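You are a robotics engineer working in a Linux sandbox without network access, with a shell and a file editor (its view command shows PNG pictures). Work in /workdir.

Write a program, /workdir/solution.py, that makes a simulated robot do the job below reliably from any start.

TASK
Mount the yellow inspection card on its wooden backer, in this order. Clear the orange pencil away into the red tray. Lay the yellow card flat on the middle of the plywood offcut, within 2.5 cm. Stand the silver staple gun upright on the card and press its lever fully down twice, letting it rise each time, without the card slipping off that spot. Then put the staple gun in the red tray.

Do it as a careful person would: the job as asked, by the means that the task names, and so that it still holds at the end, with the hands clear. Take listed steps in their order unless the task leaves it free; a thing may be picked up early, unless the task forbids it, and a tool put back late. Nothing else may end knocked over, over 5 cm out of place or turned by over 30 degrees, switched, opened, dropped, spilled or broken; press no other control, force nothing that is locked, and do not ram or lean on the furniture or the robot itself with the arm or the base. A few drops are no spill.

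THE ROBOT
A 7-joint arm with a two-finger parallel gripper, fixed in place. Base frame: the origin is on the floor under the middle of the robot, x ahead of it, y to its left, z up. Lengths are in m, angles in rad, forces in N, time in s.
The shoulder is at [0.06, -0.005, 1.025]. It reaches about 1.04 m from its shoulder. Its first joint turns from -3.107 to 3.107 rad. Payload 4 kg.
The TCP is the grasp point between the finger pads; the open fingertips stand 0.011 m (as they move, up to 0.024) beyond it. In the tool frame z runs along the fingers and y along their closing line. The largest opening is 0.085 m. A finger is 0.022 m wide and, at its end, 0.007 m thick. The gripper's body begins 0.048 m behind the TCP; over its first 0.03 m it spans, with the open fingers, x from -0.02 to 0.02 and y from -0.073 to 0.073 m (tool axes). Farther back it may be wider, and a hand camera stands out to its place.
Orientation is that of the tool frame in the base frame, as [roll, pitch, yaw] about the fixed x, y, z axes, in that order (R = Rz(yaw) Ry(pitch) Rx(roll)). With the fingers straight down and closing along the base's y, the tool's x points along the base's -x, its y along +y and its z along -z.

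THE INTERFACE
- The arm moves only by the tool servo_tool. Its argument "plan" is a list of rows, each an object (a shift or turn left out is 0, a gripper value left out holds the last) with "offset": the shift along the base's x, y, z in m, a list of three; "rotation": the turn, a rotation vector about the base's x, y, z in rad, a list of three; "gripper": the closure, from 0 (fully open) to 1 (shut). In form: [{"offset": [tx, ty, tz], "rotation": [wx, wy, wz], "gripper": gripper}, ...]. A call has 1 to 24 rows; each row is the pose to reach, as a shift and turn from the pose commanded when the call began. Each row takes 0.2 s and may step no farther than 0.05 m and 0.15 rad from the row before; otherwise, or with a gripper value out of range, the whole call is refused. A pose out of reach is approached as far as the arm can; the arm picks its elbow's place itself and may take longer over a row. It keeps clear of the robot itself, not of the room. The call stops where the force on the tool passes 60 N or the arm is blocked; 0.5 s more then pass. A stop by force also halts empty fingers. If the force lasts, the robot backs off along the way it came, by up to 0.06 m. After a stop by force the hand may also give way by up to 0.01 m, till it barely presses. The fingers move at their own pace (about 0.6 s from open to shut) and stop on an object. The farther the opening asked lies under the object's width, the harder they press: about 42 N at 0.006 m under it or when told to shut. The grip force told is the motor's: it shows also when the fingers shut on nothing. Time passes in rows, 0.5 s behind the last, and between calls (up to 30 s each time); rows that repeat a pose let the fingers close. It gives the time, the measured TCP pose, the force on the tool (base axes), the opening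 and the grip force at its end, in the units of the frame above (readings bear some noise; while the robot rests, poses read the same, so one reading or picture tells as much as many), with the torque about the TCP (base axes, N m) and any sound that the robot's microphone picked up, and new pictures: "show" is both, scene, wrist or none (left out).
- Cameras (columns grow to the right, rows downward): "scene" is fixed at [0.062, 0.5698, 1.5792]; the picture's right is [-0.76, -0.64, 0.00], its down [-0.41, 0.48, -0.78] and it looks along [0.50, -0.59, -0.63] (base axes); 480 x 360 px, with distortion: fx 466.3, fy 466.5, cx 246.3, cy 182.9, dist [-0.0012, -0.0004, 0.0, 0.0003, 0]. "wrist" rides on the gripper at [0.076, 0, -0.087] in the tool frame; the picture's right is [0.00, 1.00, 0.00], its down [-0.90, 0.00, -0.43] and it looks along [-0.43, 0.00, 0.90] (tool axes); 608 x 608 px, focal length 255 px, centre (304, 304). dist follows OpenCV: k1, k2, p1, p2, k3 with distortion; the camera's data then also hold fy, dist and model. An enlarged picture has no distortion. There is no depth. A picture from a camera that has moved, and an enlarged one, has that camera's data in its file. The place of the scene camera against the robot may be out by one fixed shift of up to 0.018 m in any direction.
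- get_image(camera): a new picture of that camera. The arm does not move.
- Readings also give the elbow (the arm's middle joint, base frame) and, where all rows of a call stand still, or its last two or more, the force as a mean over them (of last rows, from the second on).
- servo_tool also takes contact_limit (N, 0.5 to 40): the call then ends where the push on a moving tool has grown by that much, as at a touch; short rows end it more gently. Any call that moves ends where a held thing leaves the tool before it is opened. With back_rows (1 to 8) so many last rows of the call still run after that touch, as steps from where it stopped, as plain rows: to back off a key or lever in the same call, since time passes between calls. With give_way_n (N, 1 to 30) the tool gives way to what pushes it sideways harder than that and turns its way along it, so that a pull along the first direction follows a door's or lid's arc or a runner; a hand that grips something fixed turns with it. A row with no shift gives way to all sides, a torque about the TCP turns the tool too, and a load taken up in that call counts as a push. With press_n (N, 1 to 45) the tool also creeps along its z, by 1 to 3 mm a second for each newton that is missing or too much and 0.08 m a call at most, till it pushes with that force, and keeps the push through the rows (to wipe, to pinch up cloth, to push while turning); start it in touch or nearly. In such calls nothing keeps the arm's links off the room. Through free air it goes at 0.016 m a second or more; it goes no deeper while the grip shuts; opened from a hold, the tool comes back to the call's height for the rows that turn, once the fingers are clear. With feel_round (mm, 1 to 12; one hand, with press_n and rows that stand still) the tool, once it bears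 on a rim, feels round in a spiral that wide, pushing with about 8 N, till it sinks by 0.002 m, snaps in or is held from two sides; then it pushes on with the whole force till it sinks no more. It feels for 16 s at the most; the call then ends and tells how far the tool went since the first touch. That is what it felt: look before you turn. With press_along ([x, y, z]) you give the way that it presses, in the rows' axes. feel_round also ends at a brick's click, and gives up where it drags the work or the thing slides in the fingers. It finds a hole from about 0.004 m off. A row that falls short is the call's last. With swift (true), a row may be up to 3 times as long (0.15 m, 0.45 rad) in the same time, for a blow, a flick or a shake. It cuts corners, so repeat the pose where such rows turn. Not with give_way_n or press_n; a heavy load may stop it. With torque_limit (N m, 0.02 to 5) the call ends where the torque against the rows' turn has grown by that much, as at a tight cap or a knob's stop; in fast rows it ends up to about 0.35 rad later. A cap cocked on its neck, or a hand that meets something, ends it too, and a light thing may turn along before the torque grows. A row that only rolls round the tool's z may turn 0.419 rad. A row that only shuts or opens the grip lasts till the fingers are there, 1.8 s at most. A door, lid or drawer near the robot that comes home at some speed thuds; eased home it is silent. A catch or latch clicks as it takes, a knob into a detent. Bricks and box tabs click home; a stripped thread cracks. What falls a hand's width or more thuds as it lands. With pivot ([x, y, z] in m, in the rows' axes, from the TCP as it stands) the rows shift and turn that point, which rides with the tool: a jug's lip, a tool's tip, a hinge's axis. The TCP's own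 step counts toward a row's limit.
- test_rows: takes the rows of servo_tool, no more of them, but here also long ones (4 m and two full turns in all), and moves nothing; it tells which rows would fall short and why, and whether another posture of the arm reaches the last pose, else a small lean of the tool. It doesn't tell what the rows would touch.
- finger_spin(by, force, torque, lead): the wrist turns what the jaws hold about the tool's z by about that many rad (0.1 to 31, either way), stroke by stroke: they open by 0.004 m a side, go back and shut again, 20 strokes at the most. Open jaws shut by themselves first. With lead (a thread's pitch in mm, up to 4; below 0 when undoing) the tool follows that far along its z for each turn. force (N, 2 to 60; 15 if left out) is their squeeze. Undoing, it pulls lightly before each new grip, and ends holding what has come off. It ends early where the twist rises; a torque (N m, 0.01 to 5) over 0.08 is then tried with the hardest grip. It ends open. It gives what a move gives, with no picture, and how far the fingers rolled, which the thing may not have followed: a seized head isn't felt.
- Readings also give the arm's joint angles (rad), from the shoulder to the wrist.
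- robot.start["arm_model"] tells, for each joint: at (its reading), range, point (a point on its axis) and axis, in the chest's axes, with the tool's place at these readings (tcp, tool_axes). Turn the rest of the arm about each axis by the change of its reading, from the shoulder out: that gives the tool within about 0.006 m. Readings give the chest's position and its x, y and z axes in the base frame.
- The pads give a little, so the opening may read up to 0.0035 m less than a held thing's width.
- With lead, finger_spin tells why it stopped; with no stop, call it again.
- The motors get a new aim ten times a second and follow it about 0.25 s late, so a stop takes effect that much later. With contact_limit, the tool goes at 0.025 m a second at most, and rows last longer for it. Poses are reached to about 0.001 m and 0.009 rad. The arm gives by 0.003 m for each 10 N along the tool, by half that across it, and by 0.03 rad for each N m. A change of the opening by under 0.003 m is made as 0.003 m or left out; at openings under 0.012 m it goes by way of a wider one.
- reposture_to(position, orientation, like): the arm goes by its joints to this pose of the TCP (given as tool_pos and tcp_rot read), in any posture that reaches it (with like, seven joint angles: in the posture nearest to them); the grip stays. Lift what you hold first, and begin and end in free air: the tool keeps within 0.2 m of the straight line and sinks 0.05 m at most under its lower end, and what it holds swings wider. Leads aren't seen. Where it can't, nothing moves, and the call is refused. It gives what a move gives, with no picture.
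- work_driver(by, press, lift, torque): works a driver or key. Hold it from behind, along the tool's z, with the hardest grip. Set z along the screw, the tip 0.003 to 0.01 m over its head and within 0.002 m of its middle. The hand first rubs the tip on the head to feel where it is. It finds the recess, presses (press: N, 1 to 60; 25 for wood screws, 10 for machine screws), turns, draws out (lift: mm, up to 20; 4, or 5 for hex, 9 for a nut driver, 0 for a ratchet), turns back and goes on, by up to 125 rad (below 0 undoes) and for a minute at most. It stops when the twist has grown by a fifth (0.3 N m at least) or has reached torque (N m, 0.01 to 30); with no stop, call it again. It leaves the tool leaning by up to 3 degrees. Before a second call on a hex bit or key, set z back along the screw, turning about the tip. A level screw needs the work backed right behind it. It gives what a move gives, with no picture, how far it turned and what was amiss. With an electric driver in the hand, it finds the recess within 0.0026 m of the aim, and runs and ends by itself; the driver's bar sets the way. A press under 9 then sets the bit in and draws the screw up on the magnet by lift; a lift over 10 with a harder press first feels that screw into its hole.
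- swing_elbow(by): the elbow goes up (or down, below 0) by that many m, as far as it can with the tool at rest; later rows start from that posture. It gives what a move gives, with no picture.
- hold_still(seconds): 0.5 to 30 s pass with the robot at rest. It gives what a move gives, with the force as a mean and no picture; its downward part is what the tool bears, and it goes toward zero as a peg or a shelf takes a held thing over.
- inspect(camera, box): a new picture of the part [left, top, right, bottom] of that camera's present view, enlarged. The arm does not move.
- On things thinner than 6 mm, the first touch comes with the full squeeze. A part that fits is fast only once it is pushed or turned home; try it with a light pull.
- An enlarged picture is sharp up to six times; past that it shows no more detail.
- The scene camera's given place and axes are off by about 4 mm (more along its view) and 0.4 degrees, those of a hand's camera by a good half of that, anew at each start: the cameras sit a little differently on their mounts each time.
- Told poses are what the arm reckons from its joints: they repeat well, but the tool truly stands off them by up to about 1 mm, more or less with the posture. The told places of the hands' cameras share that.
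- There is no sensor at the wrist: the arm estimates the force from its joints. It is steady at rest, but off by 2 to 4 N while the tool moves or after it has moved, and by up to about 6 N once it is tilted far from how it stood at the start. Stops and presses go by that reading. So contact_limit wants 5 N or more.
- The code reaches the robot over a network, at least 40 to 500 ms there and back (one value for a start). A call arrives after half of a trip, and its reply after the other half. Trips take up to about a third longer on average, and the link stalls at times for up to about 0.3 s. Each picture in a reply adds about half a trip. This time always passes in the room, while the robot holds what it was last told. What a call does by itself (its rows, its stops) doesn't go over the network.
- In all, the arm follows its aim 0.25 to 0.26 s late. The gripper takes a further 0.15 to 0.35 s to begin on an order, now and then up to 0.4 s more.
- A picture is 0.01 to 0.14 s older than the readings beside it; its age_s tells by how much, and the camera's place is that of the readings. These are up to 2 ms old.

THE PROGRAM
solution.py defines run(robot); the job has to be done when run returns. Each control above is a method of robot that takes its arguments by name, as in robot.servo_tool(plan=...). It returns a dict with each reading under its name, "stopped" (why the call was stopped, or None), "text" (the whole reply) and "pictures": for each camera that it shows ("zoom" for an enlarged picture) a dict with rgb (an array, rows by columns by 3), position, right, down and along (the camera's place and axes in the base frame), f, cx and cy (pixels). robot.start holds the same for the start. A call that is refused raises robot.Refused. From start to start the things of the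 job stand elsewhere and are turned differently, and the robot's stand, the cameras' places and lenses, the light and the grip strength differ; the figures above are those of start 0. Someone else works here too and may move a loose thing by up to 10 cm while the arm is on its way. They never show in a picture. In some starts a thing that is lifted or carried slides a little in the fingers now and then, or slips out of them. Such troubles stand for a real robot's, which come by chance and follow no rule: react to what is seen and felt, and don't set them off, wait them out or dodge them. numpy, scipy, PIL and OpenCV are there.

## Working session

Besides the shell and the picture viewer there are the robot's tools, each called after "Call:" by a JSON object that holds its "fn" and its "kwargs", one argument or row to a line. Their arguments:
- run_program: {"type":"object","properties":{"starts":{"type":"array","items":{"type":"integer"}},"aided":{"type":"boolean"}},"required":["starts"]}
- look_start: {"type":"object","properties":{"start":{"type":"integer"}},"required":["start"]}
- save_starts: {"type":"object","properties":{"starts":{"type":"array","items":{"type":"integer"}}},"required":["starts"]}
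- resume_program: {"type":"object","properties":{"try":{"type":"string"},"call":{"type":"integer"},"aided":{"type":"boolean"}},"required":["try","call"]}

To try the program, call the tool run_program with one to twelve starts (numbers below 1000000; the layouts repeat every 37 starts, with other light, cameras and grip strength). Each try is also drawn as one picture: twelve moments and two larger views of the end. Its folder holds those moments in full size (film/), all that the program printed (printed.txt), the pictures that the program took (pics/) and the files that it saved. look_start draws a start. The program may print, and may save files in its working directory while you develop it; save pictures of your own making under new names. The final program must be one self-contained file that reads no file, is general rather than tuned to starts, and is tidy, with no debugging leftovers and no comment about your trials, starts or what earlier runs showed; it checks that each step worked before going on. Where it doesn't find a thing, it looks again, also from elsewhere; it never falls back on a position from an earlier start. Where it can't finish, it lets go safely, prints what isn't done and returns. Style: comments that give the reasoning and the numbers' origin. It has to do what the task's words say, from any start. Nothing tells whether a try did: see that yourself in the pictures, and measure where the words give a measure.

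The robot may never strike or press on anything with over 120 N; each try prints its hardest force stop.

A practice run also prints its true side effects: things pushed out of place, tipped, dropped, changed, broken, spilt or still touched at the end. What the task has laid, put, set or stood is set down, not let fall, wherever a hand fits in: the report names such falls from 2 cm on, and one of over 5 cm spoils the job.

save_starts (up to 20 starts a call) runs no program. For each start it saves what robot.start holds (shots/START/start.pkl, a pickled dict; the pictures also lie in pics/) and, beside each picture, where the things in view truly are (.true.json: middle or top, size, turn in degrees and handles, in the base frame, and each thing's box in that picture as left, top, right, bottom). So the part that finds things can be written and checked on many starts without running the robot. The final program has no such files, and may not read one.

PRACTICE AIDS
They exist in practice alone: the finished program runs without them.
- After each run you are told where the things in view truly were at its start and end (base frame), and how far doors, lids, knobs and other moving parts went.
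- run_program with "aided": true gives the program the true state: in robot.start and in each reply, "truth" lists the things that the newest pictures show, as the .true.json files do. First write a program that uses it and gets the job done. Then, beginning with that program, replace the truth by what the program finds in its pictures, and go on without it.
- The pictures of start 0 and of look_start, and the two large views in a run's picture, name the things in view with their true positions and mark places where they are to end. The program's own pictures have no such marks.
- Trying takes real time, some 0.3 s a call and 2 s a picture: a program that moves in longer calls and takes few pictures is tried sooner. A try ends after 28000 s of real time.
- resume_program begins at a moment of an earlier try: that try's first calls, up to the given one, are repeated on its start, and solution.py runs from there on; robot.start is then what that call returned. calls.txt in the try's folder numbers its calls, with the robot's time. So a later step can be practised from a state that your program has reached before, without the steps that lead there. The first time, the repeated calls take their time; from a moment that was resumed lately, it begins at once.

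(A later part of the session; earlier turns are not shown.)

View /tmp/m045.png

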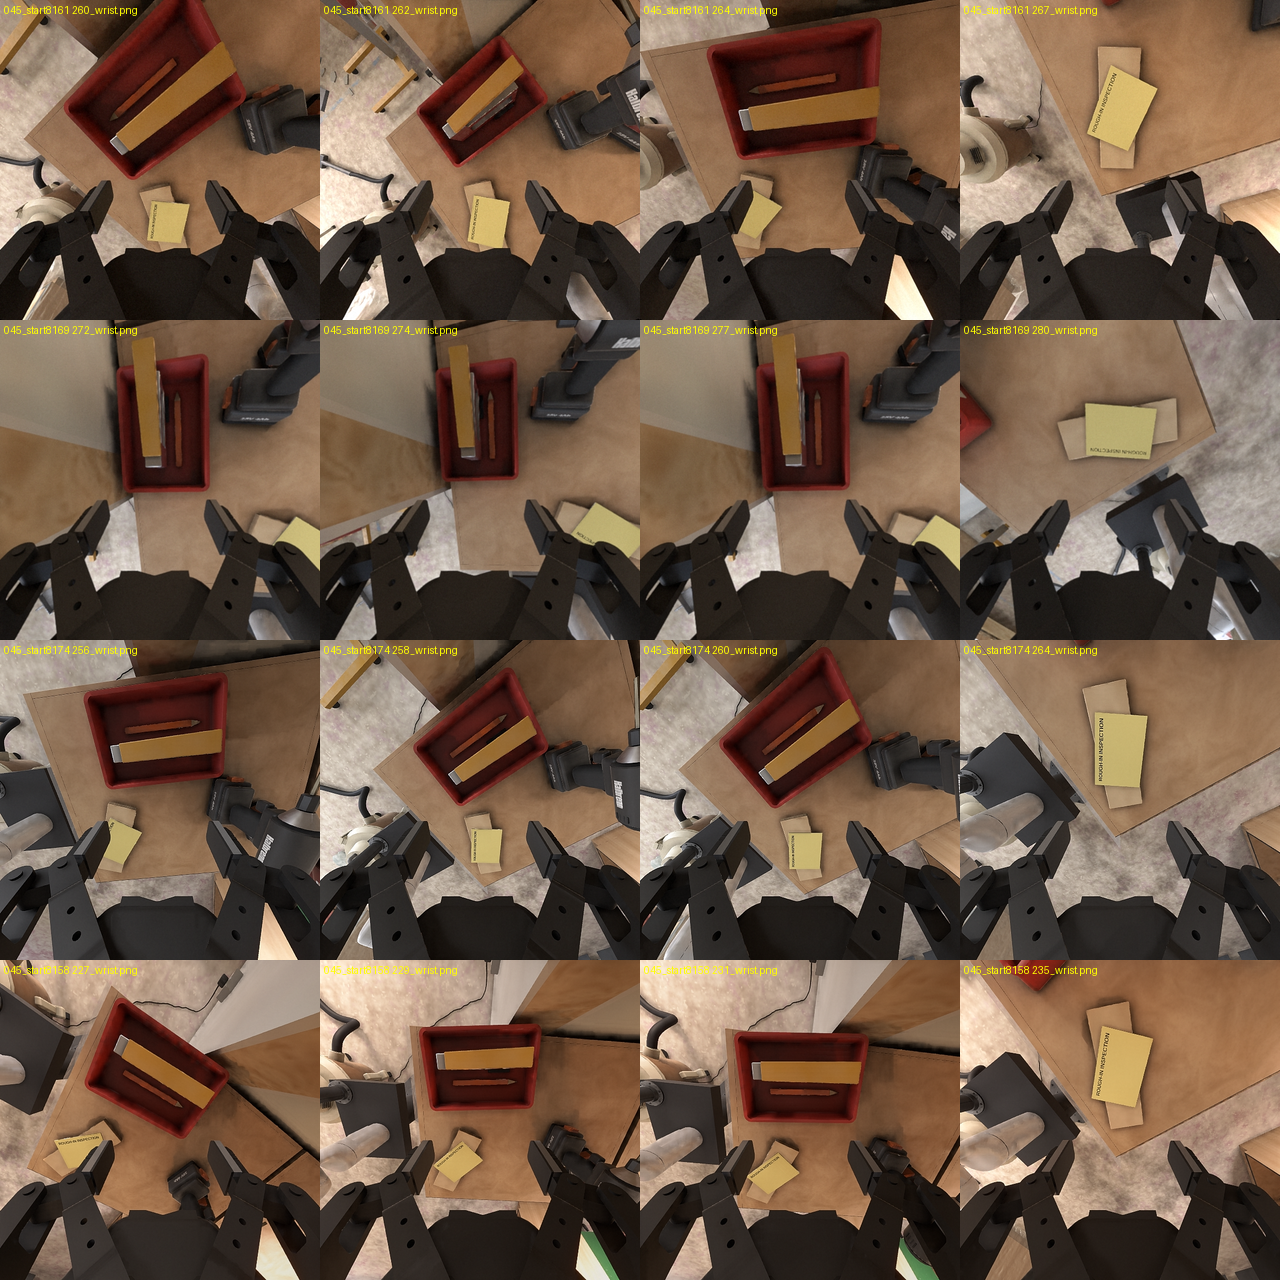

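```bash
cd /workdir && sed -n 1130,1560p solution.py
```

```text
            self.planner.bumps.append(self.arm.pose)
            raise Setback("the arm was stopped")

    def creep(self, poses, step=0.005):
        """Go where nothing should be in the way, but stop at the first touch."""
        for pose in poses:
            if self.arm.feel(pose, step):
                self.planner.bumps.append(self.arm.pose)
                raise Setback("the hand met something")

    def reach(self, options, skip=()):
        """Go to the first pose of the best option that a free route leads to."""
        arm = self.arm
        load = self.held.load if self.held else None
        blocked = []
        for option in options:
            goal = option.poses[0]
            if np.linalg.norm(goal.p - arm.pose.p) < 0.001 and arm.pose.angle_to(goal) < 0.01:
                return option
            posture = arm.posture(goal)
            if len(blocked) < 5 and all(np.abs(posture - q).max() > 0.4 for q in blocked):
                poses = self.planner.route(goal, arm.opening, load, skip)
                if poses:
                    leg = 4 if self.held else len(poses)    # the hold is checked every 8 cm
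                    for first in range(0, len(poses), leg):
                        self.go(poses[first:first + leg])
                        self.check_hold()
                    return option
                blocked.append(posture)
        raise NoRoom("no free way")

    def travel(self, goal, skip=()):
        self.reach([Option(0, 0, [goal])], skip)

    def open_jaws(self):
        """Open jaws hide the least of the picture."""
        if not self.held and self.arm.opening < OPEN - 0.003:
            self.arm.grip(OPEN)

    def look(self, *names):
        """Those of these things that are seen from here."""
        self.open_jaws()
        return self.eyes.look(*names, held=self.load_points() if self.held else None)

    def hover_over(self, name, plan):
        """Go to the first pose of an option of plan(place), and see that the thing is there."""
        for _ in range(4):
            before = self.things[name]
            self.reach(plan(before))
            if not self.look(name):
                self.locate(name)
            elif before.matches(self.things[name]):
                return self.reach(plan(self.things[name]))
        raise Setback(f"the {name} does not stay put")

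    def viewpoints(self, target, rays):
        """Free poses that put the camera at one of target + rays, the earlier the better.

        The fingers point about at the target, which then shows well above them.
        """
        balls, gauge = hand_balls(OPEN), self.room.gauge()
        outward = self.arm.bearing(target)
        options = []
        for rank, ray in enumerate(rays):
            tip = np.cross(UP, ray)
            aim = about(tip / (np.linalg.norm(tip) + 1e-9), np.arctan2(np.linalg.norm(tip), ray[2]))
            for side in np.arange(12) * np.pi / 6:
                R = aim @ about(UP, outward + side) @ downward(0, -0.1)
                pose = Pose(target + ray - R @ CAMERA, R)
                cost, gap = self.planner.rate([pose], balls, gauge)
                cost += 2 * self.planner.effort(pose) + 0.08 * rank
                options.append(Option(cost, gap, [pose]))
        return ranked(options, "look", self.planner.COMFORT / 2)    # a look is not worth a risk

    def go_above(self, target, distance):
        """Bring the camera this far above a point, or to a slant if there is no room."""
        inward = -heading(self.arm.bearing(target))
        rays = [scale * distance * (np.cos(slant) * UP + np.sin(slant) * inward)
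                for slant in (0.0, 0.3, 0.6) for scale in (1, 0.85, 1.2)]
        self.reach(self.viewpoints(target, rays))

    def locate(self, name, *others):
        """Look at a thing from close above, and search for it if it is not there.

        The other things are measured too, as far as that picture shows them.
        """
        for _ in range(3):
            if self.located[0] is self.arm.pose and name in self.located[1]:
                return
            before = self.things[name]
            # From here it fills a third of the picture's width, and the fingers clear it.
            self.go_above(before.point, {"tray": 0.40, "gun": 0.36}.get(name, 0.30))
            found = self.look(name, *others)
            if name not in found:
                self.survey()
            elif flat_distance(before, self.things[name]) < 0.05:
                self.located = self.arm.pose, found
                return
        raise GiveUp(f"the {name} cannot be found")

    def look_round(self, name):
        """Pictures from new sides show more of the air round a thing to be empty."""
        target = self.things[name].point + 0.1 * UP
        for azimuth in self.planner.random.uniform(0, 2 * np.pi) + np.arange(5) * 0.4 * np.pi:
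            rays = [distance * (np.cos(slant) * UP + np.sin(slant) * heading(azimuth))
                    for slant in (0.6, 0.35) for distance in (0.35, 0.42, 0.28)]
            with suppress(NoRoom):
                self.reach(self.viewpoints(target, rays))
                self.look()

    def survey(self):
        """Search the whole bench for all the things and for whatever else stands on it.

        The first pictures are taken as high and as near the robot as the hand starts,
        which is safe before anything is known.
        """
        arm, room = self.arm, self.room
        self.open_jaws()
        for azimuths, lean in (((-0.6, 0.0, 0.6), -0.5), ((-0.9, -0.3, 0.3, 0.9), -0.65)):
            views = []
            for azimuth in sorted(azimuths, reverse=bool(arm.pose.p[1] > 0)):
                pose = Pose(arm.shoulder + 0.37 * heading(azimuth) + 0.25 * UP,
                            downward(azimuth, lean))
                if room.edge is None:
                    arm.reposture(pose)
                else:
                    self.travel(pose)
                views.append(self.eyes.snap())
            missing = self.eyes.search(views)
            if not missing:
                break
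        if room.edge is None or len(self.things) < len(SIZES):
            raise GiveUp(f"the {' and the '.join(missing)} cannot be found")
        # Pictures from the front and from high above show how far the other things reach.
        # The camera's places count from the bench's front edge, free end and top.
        inward = -np.sign(room.end)
        target = room.edge.to_base([-0.25, room.end + 0.43 * inward, 0.05])
        for out, along, height in ((0.03, 0.36, 0.36), (0.0, 0.47, 0.48), (-0.08, 0.32, 0.48),
                                   (-0.34, 0.28, 0.48)):
            cameras = room.edge.to_base([[out, room.end + (along - nearer) * inward, height - lower]
                                         for nearer, lower in grid([0, 0.04, 0.08], [0, 0.04])])
            with suppress(NoRoom):
                self.reach(self.viewpoints(target, cameras - target))
                self.look()

    # -------------------------------------------------------------- holding things

    def take(self, name, points):
        """Shut the jaws on a thing that has these points."""
        arm = self.arm
        arm.grip(0.0)
        if not GRIP_WIDTHS[name][0] < arm.opening < GRIP_WIDTHS[name][1]:
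            raise Setback(f"the jaws shut to {arm.opening * 1000:.0f} mm, which is not the {name}")
        place = self.things.pop(name)
        load = in_hand(arm.pose, place.to_base(points))
        self.held = Held(name, place, arm.pose, arm.opening, load)

    def load_points(self):
        return self.arm.pose.p + self.held.load @ self.arm.pose.R.T

    def holding(self):
        return self.held is not None and self.arm.opening > GRIP_WIDTHS[self.held.name][0]

    def check_hold(self):
        """Whatever was taken has to be in the fingers still, the gun by its frame.

        The jaws read 32.5 mm or more on the gun's frame, and 1 mm less on its lever.
        """
        held = self.held
        if held and not self.holding():
            raise Setback(f"the {held.name} slipped out of the fingers")
        if held and held.name == "gun" and self.arm.opening < min(held.opening - 0.0008, 0.0328):
            raise Setback("the gun slid down in the fingers")

    def let_go(self, opening):
        """Open the jaws; what they held is now expected under them."""
        if self.held:
            name, place, grip = self.held[:3]
            place = taken_along(place, grip, self.arm.pose)
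            self.things[name] = place._replace(z=self.eyes.level_under(name, place.point))
            self.held = None
        self.arm.grip(opening)

    def carry(self, plan, target):
        """Take the load to the first pose of an option of plan(), and look at the target again."""
        for _ in range(3):
            before = self.things[target]
            self.check_hold()
            self.reach(plan())
            self.look(target)
            if before.matches(self.things[target]):
                break
        return self.reach(plan())

    def put_back(self):
        """Return what is held to where it was taken, or else set it down right here."""
        arm, held = self.arm, self.held
        sag = 0.05 if held.name == "gun" else 0.0    # it hangs this much lower by its lever
        self.held = held._replace(opening=arm.opening, load=held.load - sag * UP @ arm.pose.R)
        with suppress(Setback):
            self.go([arm.pose.raised(sag)], 0.01)
            self.travel(held.grip.raised(sag + 0.025), ("tray's inside",))
        arm.servo([[0, 0, 0]])
        if self.holding():
            lowest = self.load_points()[:, 2].min() + sag
            arm.feel(arm.pose.raised(self.room.top - lowest - 0.01), 0.003)

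    def back_off(self):
        """After a setback: set down what is held, let go, and draw the fingers clear."""
        arm = self.arm
        arm.servo([[0, 0, 0]])
        if self.holding():
            self.put_back()
        self.let_go(min(OPEN, arm.opening + 0.03))
        if self.room.edge is not None and arm.pose.p[2] < self.room.top + 0.19:
            here, back = arm.pose, arm.pose.moved(-0.05 * arm.pose.R[:, 2])
            balls = hand_balls(arm.opening)
            gauge = self.room.gauge(("bench", "card", "tray's inside"))
            ways = [[here, back, back.raised(0.05)], [here, here.raised(0.1)], [here, back]]
            rating, way = min(((self.planner.rate(way, balls, gauge), way) for way in ways),
                              key=lambda rated: rated[0].cost)
            if rating.gap > min(LEAST_GAP, self.planner.rate([here], balls, gauge).gap - 0.004):
                arm.follow(way, 0.015)

    def plan_set_down(self, level, load, rise):
        """Poses above and at a spot. A load that must tilt to get there touches sooner."""
        down = self.arm.reaching(level)
        sooner = (load @ level.R[2]).min() - (load @ down.R[2]).min()
        return [self.arm.reaching(down.raised(sooner + rise)), down.raised(sooner)], sooner

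    def set_down(self, pose):
        """Lower what is held till it is felt to rest.

        It may have slid down in the fingers, or turn in them when one end touches.
        """
        self.creep([pose.raised(0.02)])
        if not self.arm.feel(pose.raised(-0.06)):
            raise Setback("nothing was felt underneath")
        self.check_hold()

    # -------------------------------------------------------------- the pencil

    def in_tray(self, name):
        """Whether the thing rests on the tray's floor, both ends inside its rim."""
        place, half = self.things[name], SIZES[name][0] / 2
        ends = place.to_base([[-half, 0, 0], [half, 0, 0]])
        return self.room.over("tray", ends) and place.z < self.room.top + 0.01

    def plan_pencil_grip(self, pencil):
        """Across the pencil, near its middle. The hand leans if the tray is far away."""
        gauge = self.room.gauge(("pencil", "plywood", "card", "bench"))
        options = []
        for lean, turn in grid([0, 0.3, 0.55], [0, np.pi]):
            for way in (1, -1) if lean else (1,):
                R = about(heading(pencil.yaw + np.pi / 2), way * lean) @ downward(pencil.yaw + turn)
                grip = Pose(pencil.point - lowest_tip(R, 0.045), R)
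                poses = [self.arm.reaching(grip.raised(0.11)), grip]
                cost, gap = self.planner.rate(poses, hand_balls(0.045), gauge)
                with suppress(NoRoom):
                    cost += self.plan_pencil_drop(grip, pencil)[0].cost
                    options.append(Option(cost + self.planner.effort(poses[0]) + lean, gap, poses))
        return ranked(options, "move the pencil")

    def plan_pencil_drop(self, grip, pencil):
        """Along one long wall of the tray, which leaves the middle to the gun."""
        tray = self.things["tray"]
        gauge = self.room.gauge(("pencil", "bench", "tray's inside"))
        load = in_hand(grip, pencil.to_base(outline(PENCIL)))
        options = []
        # The tray's floor leaves the pencil 16 mm at either end, the hand 38 mm to either side.
        spots = grid([0, -0.008, 0.008], [-0.038, 0.038, -0.03, 0.03], [0, np.pi])
        for along, across, turn in spots:
            spot = tray.shifted(along, across, TRAY_FLOOR[2], turn)
            poses, sooner = self.plan_set_down(carried(grip, pencil, spot), load, TRAY[2] + 0.025)
            cost, gap = self.planner.rate(poses, with_load(0.022, load), gauge)
            nearer = flat_distance(tray, self.arm.shoulder) - flat_distance(spot, self.arm.shoulder)
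            cost += self.planner.effort(poses[1]) + 10 * (0.04 - abs(across)) + 50 * sooner
            cost += 12 * nearer    # the side nearer the robot is kept for the gun
            options.append(Option(cost, gap, poses))
        return ranked(options, "put the pencil in the tray")

    def move_pencil(self):
        """Pick the pencil up and lay it in the tray."""
        arm = self.arm
        hover, grip = self.hover_over("pencil", self.plan_pencil_grip).poses
        # The fingertips find what the pencil lies on, then leave room for the
        # 2.5 mm that they stretch while shutting.
        arm.follow([hover], opening=0.045)
        self.creep([grip.raised(0.025)])
        if not arm.feel(grip.raised(-0.025)):
            raise Setback("nothing was felt under the pencil")
        ground = arm.pose.p + lowest_tip(grip.R, 0.045)
        self.things["pencil"] = self.things["pencil"]._replace(z=ground[2] + 0.001)
        arm.servo([0.0035 * UP])
        self.take("pencil", outline(PENCIL))
        self.eyes.felt("pencil", ground)
        pencil, grip = self.held.place, self.held.grip
        self.go([grip.raised(0.025)], 0.01)
        hover, down = self.carry(lambda: self.plan_pencil_drop(grip, pencil), "tray").poses
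        self.set_down(down)
        arm.servo([0.001 * UP])
        self.let_go(0.022)
        self.go([hover])

    # -------------------------------------------------------------- the card

    EDGE_MARGIN = 0.017     # the card's middle stays this far behind the edge, so it can't tip
    LEAST_SUPPORT = 0.012   # half a finger's width; the fingertips press this far from any border
    PRESS_POINTS = grid([0, -0.03, 0.03, -0.058, 0.058], [0, -0.015, 0.015, -0.038, 0.038],
                        [CARD[2]])

    def card_offset(self):
        return flat_distance(self.things["card"], self.things["plywood"])

    def backing(self, points):
        return self.room.inside("plywood", points)

    def card_on_plywood(self):
        """Whether enough of the card lies or leans on the plywood to be drawn over it."""
        points = self.things["card"].to_base(self.PRESS_POINTS)
        return self.backing(points).max() > self.LEAST_SUPPORT

    def plan_card_grip(self, card):
        """Level fingers round the middle of a side that stands out over the bench's edge.

        The arm only reaches there with the hand at a slant to the edge.
        """
        room = self.room
        gauge = room.gauge(("card", "bench"))
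        border = card.to_base(outline(CARD))
        options = []
        for quarter in range(4):
            facing, half = card.shifted(turn=quarter * np.pi / 2), CARD[quarter % 2] / 2
            middle = facing.to_base([-half, 0, CARD[2] / 2])
            for slant in np.radians([0, 15, 30, 38, 45, 52, 58, -15, -30, -38, -45, -52, -58]):
                direction = room.edge.yaw + np.pi + slant
                skew = abs(wrapped(direction - facing.yaw))
                if skew > np.radians(60):
                    continue
                # The 22 mm wide tips stop 5 mm short of the bench, and the card stays
                # out of the knuckles, which are 48 mm back and 25 mm to either side.
                free = -room.inside_edge(middle) - 0.005 - 0.011 * abs(np.sin(slant))
                depth = min(free / np.cos(slant), 0.025, 0.048 - 0.025 * np.tan(skew))
                if depth < 0.01:
                    continue
                ahead = heading(direction)
                for roll in (-1, 1):
                    # 2 mm high: better to lift the card than to bend it over the edge.
                    grip = Pose(middle + (depth - fingertip(0)) * ahead + 0.002 * UP,
                                sideways(direction, roll))
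                    before = grip.moved(-0.035 * ahead + 0.035 * heading(room.edge.yaw))
                    poses = [before.raised(0.05), before, grip.moved(-0.035 * ahead), grip]
                    cost, gap = self.planner.rate(poses, hand_balls(0.03, fingers=False), gauge)
                    cost += 40 * max(0.022 - depth, 0) + 0.3 * skew
                    pinch = Pinch(facing, half, depth, grip, in_hand(grip, border))
                    # The drawers' outline has nothing to spare, so 2 mm must stay free.
                    options.append(Option(cost, gap + LEAST_GAP - 0.002, poses, pinch))
        return ranked(options, "take the card")

    def plan_card_spot(self, card):
        """Where on the edge the card can be slid to and best be taken from.

        A card that lies askew may have to be turned square to the edge on the way.
        """
        room = self.room
        gauge = room.gauge(("card", "bench"))
        out = (room.inside_edge(card.point) - self.EDGE_MARGIN) * heading(room.edge.yaw)
        askew = wrapped(room.edge.yaw - card.yaw, np.pi / 2)
        options = []
        for shift, turn in grid([0, -0.02, 0.02, -0.05, 0.05, -0.09, 0.09, -0.14, 0.14],
                                [0, askew] if abs(askew) > 0.1 else [0]):
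            slide = out + shift * heading(room.edge.yaw + np.pi / 2)
            spot = Place(*(card.point + slide)[:2], room.top, card.yaw + turn)
            swept = spot.to_base(outline(CARD)) - np.linspace(0, 0.8, 6)[:, None, None] * slide
            try:
                cost = self.plan_card_grip(spot)[0].cost + self.plan_drag(card, spot)[0].cost
            except NoRoom:
                continue
            tight = np.maximum(0.012 - gauge(swept + 0.004 * UP), 0)
            cost += 4 * abs(shift) + abs(turn) + 60 * tight.max() + 600 * tight.mean()
            options.append(Option(cost, 0, [], spot))
        return ranked(options, "slide the card to the edge")[0].extra

    def plan_drag(self, card, goal):
        """Shut fingertips on the card, on a part that stays supported, and the way to go.

        If no part is supported all the way, a part of the way will do for now.
        """
        gauge = self.room.gauge(("card", "plywood", "bench"))
        support = self.backing if goal.z > self.room.top + PLYWOOD[2] / 2 else self.room.inside_edge
        card = card._replace(z=goal.z)
        drags = []
        for local, point in zip(self.PRESS_POINTS, card.to_base(self.PRESS_POINTS)):
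            for share in (1, 0.7, 0.4):
                stage = Place(*np.add(card, share * np.subtract(goal, card)))
                least = support(np.array([point, stage.to_base(local)])).min()
                if least > self.LEAST_SUPPORT:
                    cost = 3 * (flat_distance(point, card) + 1 - share) + 20 * max(0.025 - least, 0)
                    drags.append((cost, point, stage))
                    break
        options = []
        for drag_cost, point, stage in sorted(drags, key=lambda drag: drag[0])[:15]:
            # Far out, the hand only reaches down if its wrist leans back towards the robot.
            outward = self.arm.bearing(point)
            for side, lean in grid(np.arange(4) * np.pi / 2, [0, 0.3, 0.55]):
                R = about(heading(outward - np.pi / 2), lean) @ downward(outward + side)
                press = Pose(point - lowest_tip(R, 0), R)
                end = carried(press, card, stage)
                poses = [press.raised(0.09), press, end, end.raised(0.09)]
                cost, gap = self.planner.rate(poses, hand_balls(0), gauge)
                arrival = self.planner.rate(poses[:1], hand_balls(OPEN), gauge)
                cost += drag_cost + 0.5 * arrival.cost + self.planner.effort(press) + lean
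                options.append(Option(cost, min(gap, arrival.gap), poses))
        return ranked(options, "slide the card")

    def drag_card(self, goal_for):
        """Slide the card to goal_for(card). The fingers leave it straight up, come what may."""
        arm, self.presses = self.arm, 0
        hover, press, end, above = self.hover_over(
            "card", lambda card: self.plan_drag(card, goal_for(card))).poses
        arm.follow([hover], opening=0.0)
        self.creep([press.raised(0.025)])
        try:
            self.touch_card(press)
            self.slide(press, end)
        finally:
            arm.servo([0.004 * i * UP for i in range(1, 6)])
        self.go([above])

    def touch_card(self, press):
        """Bring the fingertips down on the card, which is expected at the pose press."""
```

```bash
cd /workdir && sed -n 1560,1930p solution.py
```

```text
        """Bring the fingertips down on the card, which is expected at the pose press."""
        arm, card = self.arm, self.things["card"]
        # A card that leans on the plywood lies up to 18 mm higher than a flat one.
        if not arm.feel(press.raised(-0.015)) or arm.pose.p[2] > press.p[2] + 0.02:
            raise Setback("the fingers did not come down on the card")
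        tip = arm.pose.p + lowest_tip(arm.pose.R, 0)
        # Had the card been moved at the last moment, the slide could push it off the bench.
        if not self.card_on_plywood():
            self.eyes.look("card", held=tip[None])
            if not card.matches(self.things["card"]):
                raise Setback("the card was moved")
        self.eyes.felt("card", tip - CARD[2] * UP)

    def slide(self, press, end):
        """Press on the card and take it along, 5 mm or 0.04 rad a row, then rest for two rows."""
        arm = self.arm
        # The rubber tips grip better than wood does, so 6 N on the card is enough.
        press_down = dict(press_n=6, press_along=[0, 0, -1])
        arm.servo(np.zeros((3, 3)), **press_down)
        shift = (end.p - arm.pose.p) * [1, 1, 0]
        turn = Rotation.from_matrix(end.R @ press.R.T).as_rotvec()
        count = int(np.clip(max(np.linalg.norm(shift) / 0.005, abs(turn[2]) / 0.04), 1, 21))
        shares = np.minimum(np.arange(1, count + 3) / count, 1)[:, None]
        arm.servo(shares * shift, shares * turn, **press_down)
        self.things["card"] = taken_along(self.things["card"], press, arm.pose)

    def plan_card_lay(self, pinch):
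        """Rest the card's far side on the plywood, lower its near side, slip out from under it.

        The knuckles keep the hand from coming down level, so the card is hinged on its
        far side. Once the jaws are open its near side rides on the lower pad, which at
        48 degrees is steep enough to slide out from under it rather than drag it along.
        """
        plywood = self.things["plywood"]
        jaws, low = 0.03, -np.sign(pinch.grip.R[2, 1])
        # Card and fingers may come down to the wood; the rest of the hand may not.
        hand = hand_balls(jaws, fingers=False), self.room.gauge(("card", "plywood"))
        loaded = with_load(jaws, pinch.load), self.room.gauge(("card", "plywood", "bench"))
        contact = np.array([0, low * jaws / 2, fingertip(jaws) - pinch.depth])
        tip = grid([-0.011, 0.011], [low * (jaws / 2 + 0.007)], [fingertip(jaws)])
        options = []
        for turn, tilt in np.radians(grid(np.arange(0, 360, 7.5), [22, 28, 35, 43, 52])):
            # The middle of the hinge stays 20 mm inside the plywood, or the card would roll.
            across = pinch.half * np.sin(turn)
            shift = np.sign(across) * np.clip(abs(across) - 0.02, 0, abs(across) / 2)
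            flat = plywood.shifted(0, -shift, PLYWOOD[2], turn)
            level = carried(pinch.grip.raised(-0.002), pinch.facing, flat)
            hinge, axis = flat.to_base([pinch.half, 0, 0]), heading(flat.yaw + np.pi / 2)
            R = about(axis, tilt)
            touch = Pose(hinge + 0.001 * UP + R @ (level.p - hinge), R @ level.R)
            joint_travel = np.abs(self.arm.posture(touch) - self.arm.posture(pinch.grip))
            if joint_travel[4] > 1.6:    # the wrist would have to flip over on the way
                continue
            steep = about(axis, max(np.radians(48), tilt + 0.15)) @ level.R
            height = 0.002 + ((contact - tip) @ steep.T)[:, 2].max()
            span = np.sqrt(4 * pinch.half ** 2 - height ** 2)
            side = flat.to_base([pinch.half - span, 0, height])
            lowered = Pose(side - steep @ contact, steep)
            out = lowered.moved(-0.035 * heading(flat.yaw))
            poses = [touch.raised(0.025), touch, lowered, out, out.raised(0.05)]
            cost, gap = self.planner.rate(poses, *hand)
            arrival = self.planner.rate(poses[:2], *loaded)
            skew = abs(wrapped(turn + (pinch.half < CARD[0] / 2) * np.pi / 2, np.pi))
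            cost += 0.5 * arrival.cost + 1.5 * skew + 2 * tilt + 0.3 * joint_travel.max()
            options.append(Option(cost, min(gap, arrival.gap + LEAST_GAP), poses, flat))
        return ranked(options, "lay the card")

    def plan_card_carry(self, card):
        """The grips at the edge, rated also by how well they let the card be laid."""
        options = []
        for option in self.plan_card_grip(card)[:8]:
            with suppress(NoRoom):
                lay = self.plan_card_lay(option.extra)[0]
                options.append(option._replace(cost=option.cost + lay.cost))
        return ranked(options, "carry the card")

    def card_at_edge(self):
        """Whether the card stands out far enough, at a spot where the hand gets at it."""
        card = self.things["card"]
        if abs(self.room.inside_edge(card.point) - self.EDGE_MARGIN) > 0.006:
            return False
        spot = self.plan_card_spot(card)
        return flat_distance(card, spot) < 0.025 and abs(card.yaw - spot.yaw) < 0.1

    def check_edge(self):
        """Look down on the bench's edge beside the card, each time from a little elsewhere."""
        edge = self.room.edge
        along = edge.to_local(self.things["card"].point)[1]
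        self.go_above(edge.to_base([-0.03, self.planner.random.normal(along, 0.04), 0]), 0.3)
        self.eyes.measure_edge(self.eyes.snap())

    def slide_card_to_edge(self):
        self.drag_card(self.plan_card_spot)

    def centre_card(self):
        def middle(card):
            return self.things["plywood"].shifted(up=PLYWOOD[2])._replace(yaw=card.yaw)
        self.drag_card(middle)

    def move_card(self):
        """Take the card by its faces where it stands out, and lay it on the plywood."""
        arm = self.arm
        _, _, poses, pinch = self.reach(self.plan_card_carry(self.things["card"]))
        arm.grip(0.03)
        self.go(poses[1:3])
        self.creep([pinch.grip], 0.004)
        self.go([pinch.grip])
        self.take("card", outline(CARD) + 0.002 * UP)
        self.go([pinch.grip.raised(0.03)], 0.01)
        _, _, poses, flat = self.reach(self.plan_card_lay(pinch))
        self.go([poses[1]], 0.006)
        card = self.held.place
        self.let_go(0.03)
        self.things["card"] = flat.shifted(turn=card.yaw - pinch.facing.yaw)
        self.go([poses[2]], 0.004)
        self.go([poses[3]], 0.005)
        self.go([poses[4]])

    # -------------------------------------------------------------- the staple gun

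    GUN_SETBACK = 0.018   # the gun stands this far back, which brings its nose onto the card

    # The hand's lean towards the nose, and the camera's side: 0 is the nose's. The lever
    # rises towards the tail, so a hand that leans that way must keep its camera off it.
    GUN_GRIPS = np.vstack([grid([0.0, 0.1, 0.25, 0.4], [0, np.pi]),
                           grid([-0.12, -0.25, -0.35], [0])])

    @staticmethod
    def gun_grip(gun, lean, side):
        """On the frame's top bar, astride the lever, which catches the gun should it slide.

        Over 36 mm behind the TCP the lever wedges the knuckles apart, and the gun swings
        in a weak grip. So a hand that isn't square to the lever (a lean of 0.2) stays
        higher. Its tips shift against the lean, to keep the hold over the gun's weight.
        """
        R = about(heading(gun.yaw + np.pi / 2), lean) @ downward(gun.yaw + side)
        pads = gun.to_base([0.011 - 0.03 * lean, 0, 0.074 + 0.02 * abs(lean - 0.2)])
        return Pose(pads - 0.013 * R[:, 2], R)

    def gun_entries(self, gun, lean, side):
        """Ways in to a grip: from above, or from the nose, to which the lever slopes down."""
        grip, nose = self.gun_grip(gun, lean, side), heading(gun.yaw)
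        return [[grip.raised(0.095), grip],
                [grip.moved(0.045 * nose + 0.085 * UP), grip],
                [grip.moved(0.10 * nose + 0.07 * UP), grip.moved(0.03 * nose + 0.005 * UP), grip]]

    def plan_gun_entry(self, gun, lean, side):
        """The best way in to a grip. The reach may tilt the hand by 0.2 rad at the most."""
        gauge = self.room.gauge(("gun", "bench", "card", "plywood", "tray's inside"))
        options = []
        for i, poses in enumerate(self.gun_entries(gun, lean, side)):
            poses = [self.arm.reaching(pose) for pose in poses]
            cost, gap = self.planner.rate(poses, hand_balls(0.07), gauge)
            tilt = poses[-1].angle_to(self.gun_grip(gun, lean, side))
            options.append(Option(cost + 0.1 * i + 10 * tilt, gap if tilt < 0.21 else -1, poses))
        return min(options, key=lambda option: option.cost)

    def spots_on_card(self):
        """Along the plywood, either way round, so that the whole sole is backed."""
        card, plywood = self.things["card"], self.things["plywood"]
        for turn in (0, np.pi):
            middle = Place(card.x, card.y, plywood.z + PLYWOOD[2] + CARD[2], plywood.yaw + turn)
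            yield 0.0, middle.shifted(-self.GUN_SETBACK)

    def spots_in_tray(self):
        """Upright along the tray, beside the pencil."""
        tray = self.things["tray"]
        pencil = self.things["pencil"].to_base(outline(PENCIL, 0.02))
        spots = grid([0, -0.012, 0.012], np.linspace(-0.04, 0.04, 9), [0, np.pi])
        for along, across, turn in spots:
            spot = tray.shifted(along, across, TRAY_FLOOR[2], turn)
            gap = np.abs(spot.to_local(pencil)[:, 1]).min() - 0.025    # from the 50 mm wide foot
            yield 100 * max(0.018 - gap, 0) + 12 * abs(along) + 4 * abs(across), spot

    def spots_aside(self):
        """Free places on the bench, more than a card's width behind its edge."""
        room = self.room
        gauge = room.gauge(("gun", "bench"))
        steps = np.arange(0, 0.3, 0.025)
        for back, along, turn in grid(0.2 + steps, 0.07 + steps, [0, np.pi]):
            spot = room.edge.shifted(-back, room.end - np.sign(room.end) * along, turn=turn)
            gap = gauge(spot.to_base(GUN_POINTS) + 0.005 * UP).min()
            yield 200 * max(0.02 - gap, 0) + 10 * max(0.08 - gap, 0), spot

    def plan_gun_drop(self, lean, side, spots, rise):
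        """With this grip: down from rise above each of the best spots(), and out again."""
        gauge = self.room.gauge(("gun", "bench", "card", "plywood", "pencil", "tray's inside"))
        options = []
        for cost, spot in sorted(spots(), key=lambda item: item[0])[:24]:
            leave = self.plan_gun_entry(spot, lean, side)
            level = self.gun_grip(spot, lean, side)
            load = in_hand(level, spot.to_base(GUN_POINTS))
            poses, _ = self.plan_set_down(level, load, rise)
            lower = self.planner.rate(poses, with_load(0.035, load), gauge)
            options.append(Option(cost + leave.cost + lower.cost, min(leave.gap, lower.gap),
                                  poses + leave.poses[-2::-1], spot))
        return options

    def plan_gun_grip(self, gun, spots, rise):
        """The grip that suits both where the gun stands and where it has to go."""
        options = []
        for lean, side in self.GUN_GRIPS:
            take = self.plan_gun_entry(gun, lean, side)
            for drop in self.plan_gun_drop(lean, side, spots, rise):
                turn = np.abs(self.arm.posture(take.poses[-1]) - self.arm.posture(drop.poses[1]))[6]
                cost = take.cost + drop.cost + 0.25 * turn + self.planner.effort(take.poses[0])
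                cost += abs(lean - 0.15) + 1.5 * max(-lean, 0) + self.gun_grips[spots, lean]
                options.append(Option(cost, min(take.gap, drop.gap), take.poses, (lean, side)))
        return ranked(options, "move the staple gun")

    def move_gun(self, target, spots, rise):
        """Take the gun to one of spots(), which depend on the place of the thing target."""
        option = self.hover_over("gun", lambda gun: self.plan_gun_grip(gun, spots, rise))
        self.arm.follow(option.poses[:1], opening=0.07)
        self.creep(option.poses[1:])
        self.take("gun", GUN_POINTS)
        self.gun_grips[spots, option.extra[0]] += 1
        self.go([self.arm.reaching(self.held.grip.raised(0.03))], 0.006)

        def drops():
            options = [drop._replace(cost=drop.cost + 5 * self.planner.effort(drop.poses[0]))
                       for drop in self.plan_gun_drop(*option.extra, spots, rise)]
            return ranked(options, "set the gun down")
        poses = self.carry(drops, target).poses
        self.set_down(poses[1])
        self.let_go(0.07)
        self.go(poses[2:], 0.015)

    def stand_gun_on_card(self):
        self.move_gun("card", self.spots_on_card, 0.03)

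    def stand_gun_aside(self):
        self.move_gun("card", self.spots_aside, 0.03)

    def put_gun_away(self):
        self.move_gun("tray", self.spots_in_tray, TRAY[2] + 0.015)

    def gun_on_card(self):
        """Whether the gun stands on the card's middle, so that the plywood backs the push."""
        gun, card, plywood = (self.things[name] for name in ("gun", "card", "plywood"))
        along, across, _ = gun.to_local(card.point)
        return (abs(along - self.GUN_SETBACK) < 0.014 and abs(across) < 0.015
                and abs(wrapped(gun.yaw - plywood.yaw, np.pi)) < 0.2)

    def plan_press(self, gun):
        """Shut fingertips on the lever, 35 mm behind the gun's middle.

        Farther back the push would fall behind the card and lift the nose.
        """
        gauge = self.room.gauge(("gun",))
        top = np.interp(-0.035 - 0.011, *np.transpose([LEVER_REAR, LEVER_FRONT]))
        options = []
        for side in (0, np.pi):
            touch = Pose(gun.to_base([-0.035, 0, top + fingertip(0)]), downward(gun.yaw + side))
            poses = [touch.raised(0.04), touch, touch.raised(-0.035)]
            cost, gap = self.planner.rate(poses, hand_balls(0), gauge)
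            options.append(Option(cost + self.planner.effort(touch) + 0.1 * side, gap, poses))
        return ranked(options, "press the lever")

    def press_lever(self):
        """Push the lever to its stop and let it up again."""
        arm = self.arm
        hover, touch, _ = self.hover_over("gun", self.plan_press).poses
        gun = self.things["gun"]
        arm.follow([hover], opening=0.0)
        self.go([touch.raised(0.012)])
        if not arm.feel(touch.raised(-0.012), springy=True):
            raise Setback("the lever is not up where it was seen")
        first = arm.pose.p[2]
        # The fingers follow the lever's arc, 4 mm backwards over its 33 mm stroke.
        # The arm gives way under the load, so it takes more than 33 mm of rows.
        stroke = -UP - 0.07 * heading(gun.yaw)
        arm.servo([0.005 * i * stroke for i in range(1, 7)])
        # It fires at about 30 N. It is at its stop once more push brings no more way.
        for _ in range(12):
            height, push = arm.pose.p[2], arm.force[2]
            arm.servo([0.002 * stroke, 0.004 * stroke])
            at_stop = height - arm.pose.p[2] < 0.0007 and arm.force[2] > push + 2
            if at_stop or arm.stopped or arm.force[2] > 48:
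                break
        depth = first - arm.pose.p[2]
        arm.servo([0.003 * i * -stroke for i in range(1, 21)])    # eased up, lest it snap back
        self.go([hover])
        if not at_stop or depth < 0.028:
            raise Setback("the lever did not reach its stop")
        self.presses += 1

    # -------------------------------------------------------------- the order of it

    def next_step(self):
        """The first thing left to do, by all that was seen so far; None at the end."""
        if not self.in_tray("pencil"):
            return Step(0, ("tray", "pencil"), self.move_pencil, 6)
        # The task allows 25 mm and the camera errs by up to 6 mm. A card is laid to
        # within 10 mm, which leaves it 9 mm to shift under the gun.
        gun_there = self.room.over("plywood", self.things["gun"].point)
        if self.card_offset() > (0.019 if gun_there or self.presses else 0.010):
            # If the card twice finds no room, the gun is all that may be moved to make some.
            if gun_there or self.cramped % 3 == 2:
                return Step(1, ("card", "gun"), self.stand_gun_aside, 3)
            if self.card_on_plywood():
                return Step(1, ("plywood", "card"), self.centre_card, 8)
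            if not self.eyes.edge_sure:    # a wrong edge would send the card to the floor
                return Step(1, ("card",), self.check_edge, 6)
            if not self.card_at_edge():
                return Step(1, ("card",), self.slide_card_to_edge, 12)
            return Step(1, ("plywood", "card"), self.move_card, 6)
        if self.presses < 2:
            if not self.gun_on_card():
                return Step(2, ("card", "gun"), self.stand_gun_on_card, 6)
            return Step(3, ("gun",), self.press_lever, 8)
        if not self.in_tray("gun"):
            return Step(4, ("tray", "gun"), self.put_gun_away, 6)
        return None

    def review(self, names):
        """Look at each of these things, and at what it lies on or what lies on it."""
        partners = {"tray": ["pencil"], "card": ["plywood"], "plywood": ["card"], "gun": ["card"]}
        for name in names:
            near = [other for other in partners.get(name, [])
                    if flat_distance(self.things[name], self.things[other]) < 0.1]
            self.locate(name, *near)

    def run(self):
        """Look, act if the step is still due, look at what came of it; and so on.

        An undisturbed job takes about ten rounds; the limits only end a hopeless one.
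        """
        tries, unchecked = Counter(), ()
        for _ in range(60):
            try:
                if len(self.things) < len(SIZES):
                    self.survey()
                if self.cramped and unchecked:
                    self.look_round(unchecked[0])
                self.review(unchecked)
                step, unchecked = self.next_step(), ()
                self.review(step.things if step else ("tray", "gun", "card"))
                if step != self.next_step():
                    continue
                if step is None:
                    return
                self.part, unchecked = step.part, step.things[-1:]
                tries[step] += 1
                if tries[step] > step.tries:
                    break
                step.action()
                self.cramped = 0
            except (Setback, self.arm.robot.Refused) as setback:
                print(f"Setback: {setback}. Looking again.")
                self.back_off()
                self.cramped += isinstance(setback, NoRoom)
                tries["setbacks"] += 1
                if tries["setbacks"] > 12:
                    break
        raise GiveUp("too many tries went wrong")


def run(robot):
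    """Do the job, or else let go safely and tell what is left."""
    job = Job(robot)
    try:
        job.run()
    except (GiveUp, robot.Refused) as reason:
        job.back_off()
        print(f"Stopped, as {reason}. Not done: {'; '.join(PARTS[job.part:])}.")
    else:
        print("Done.")
```

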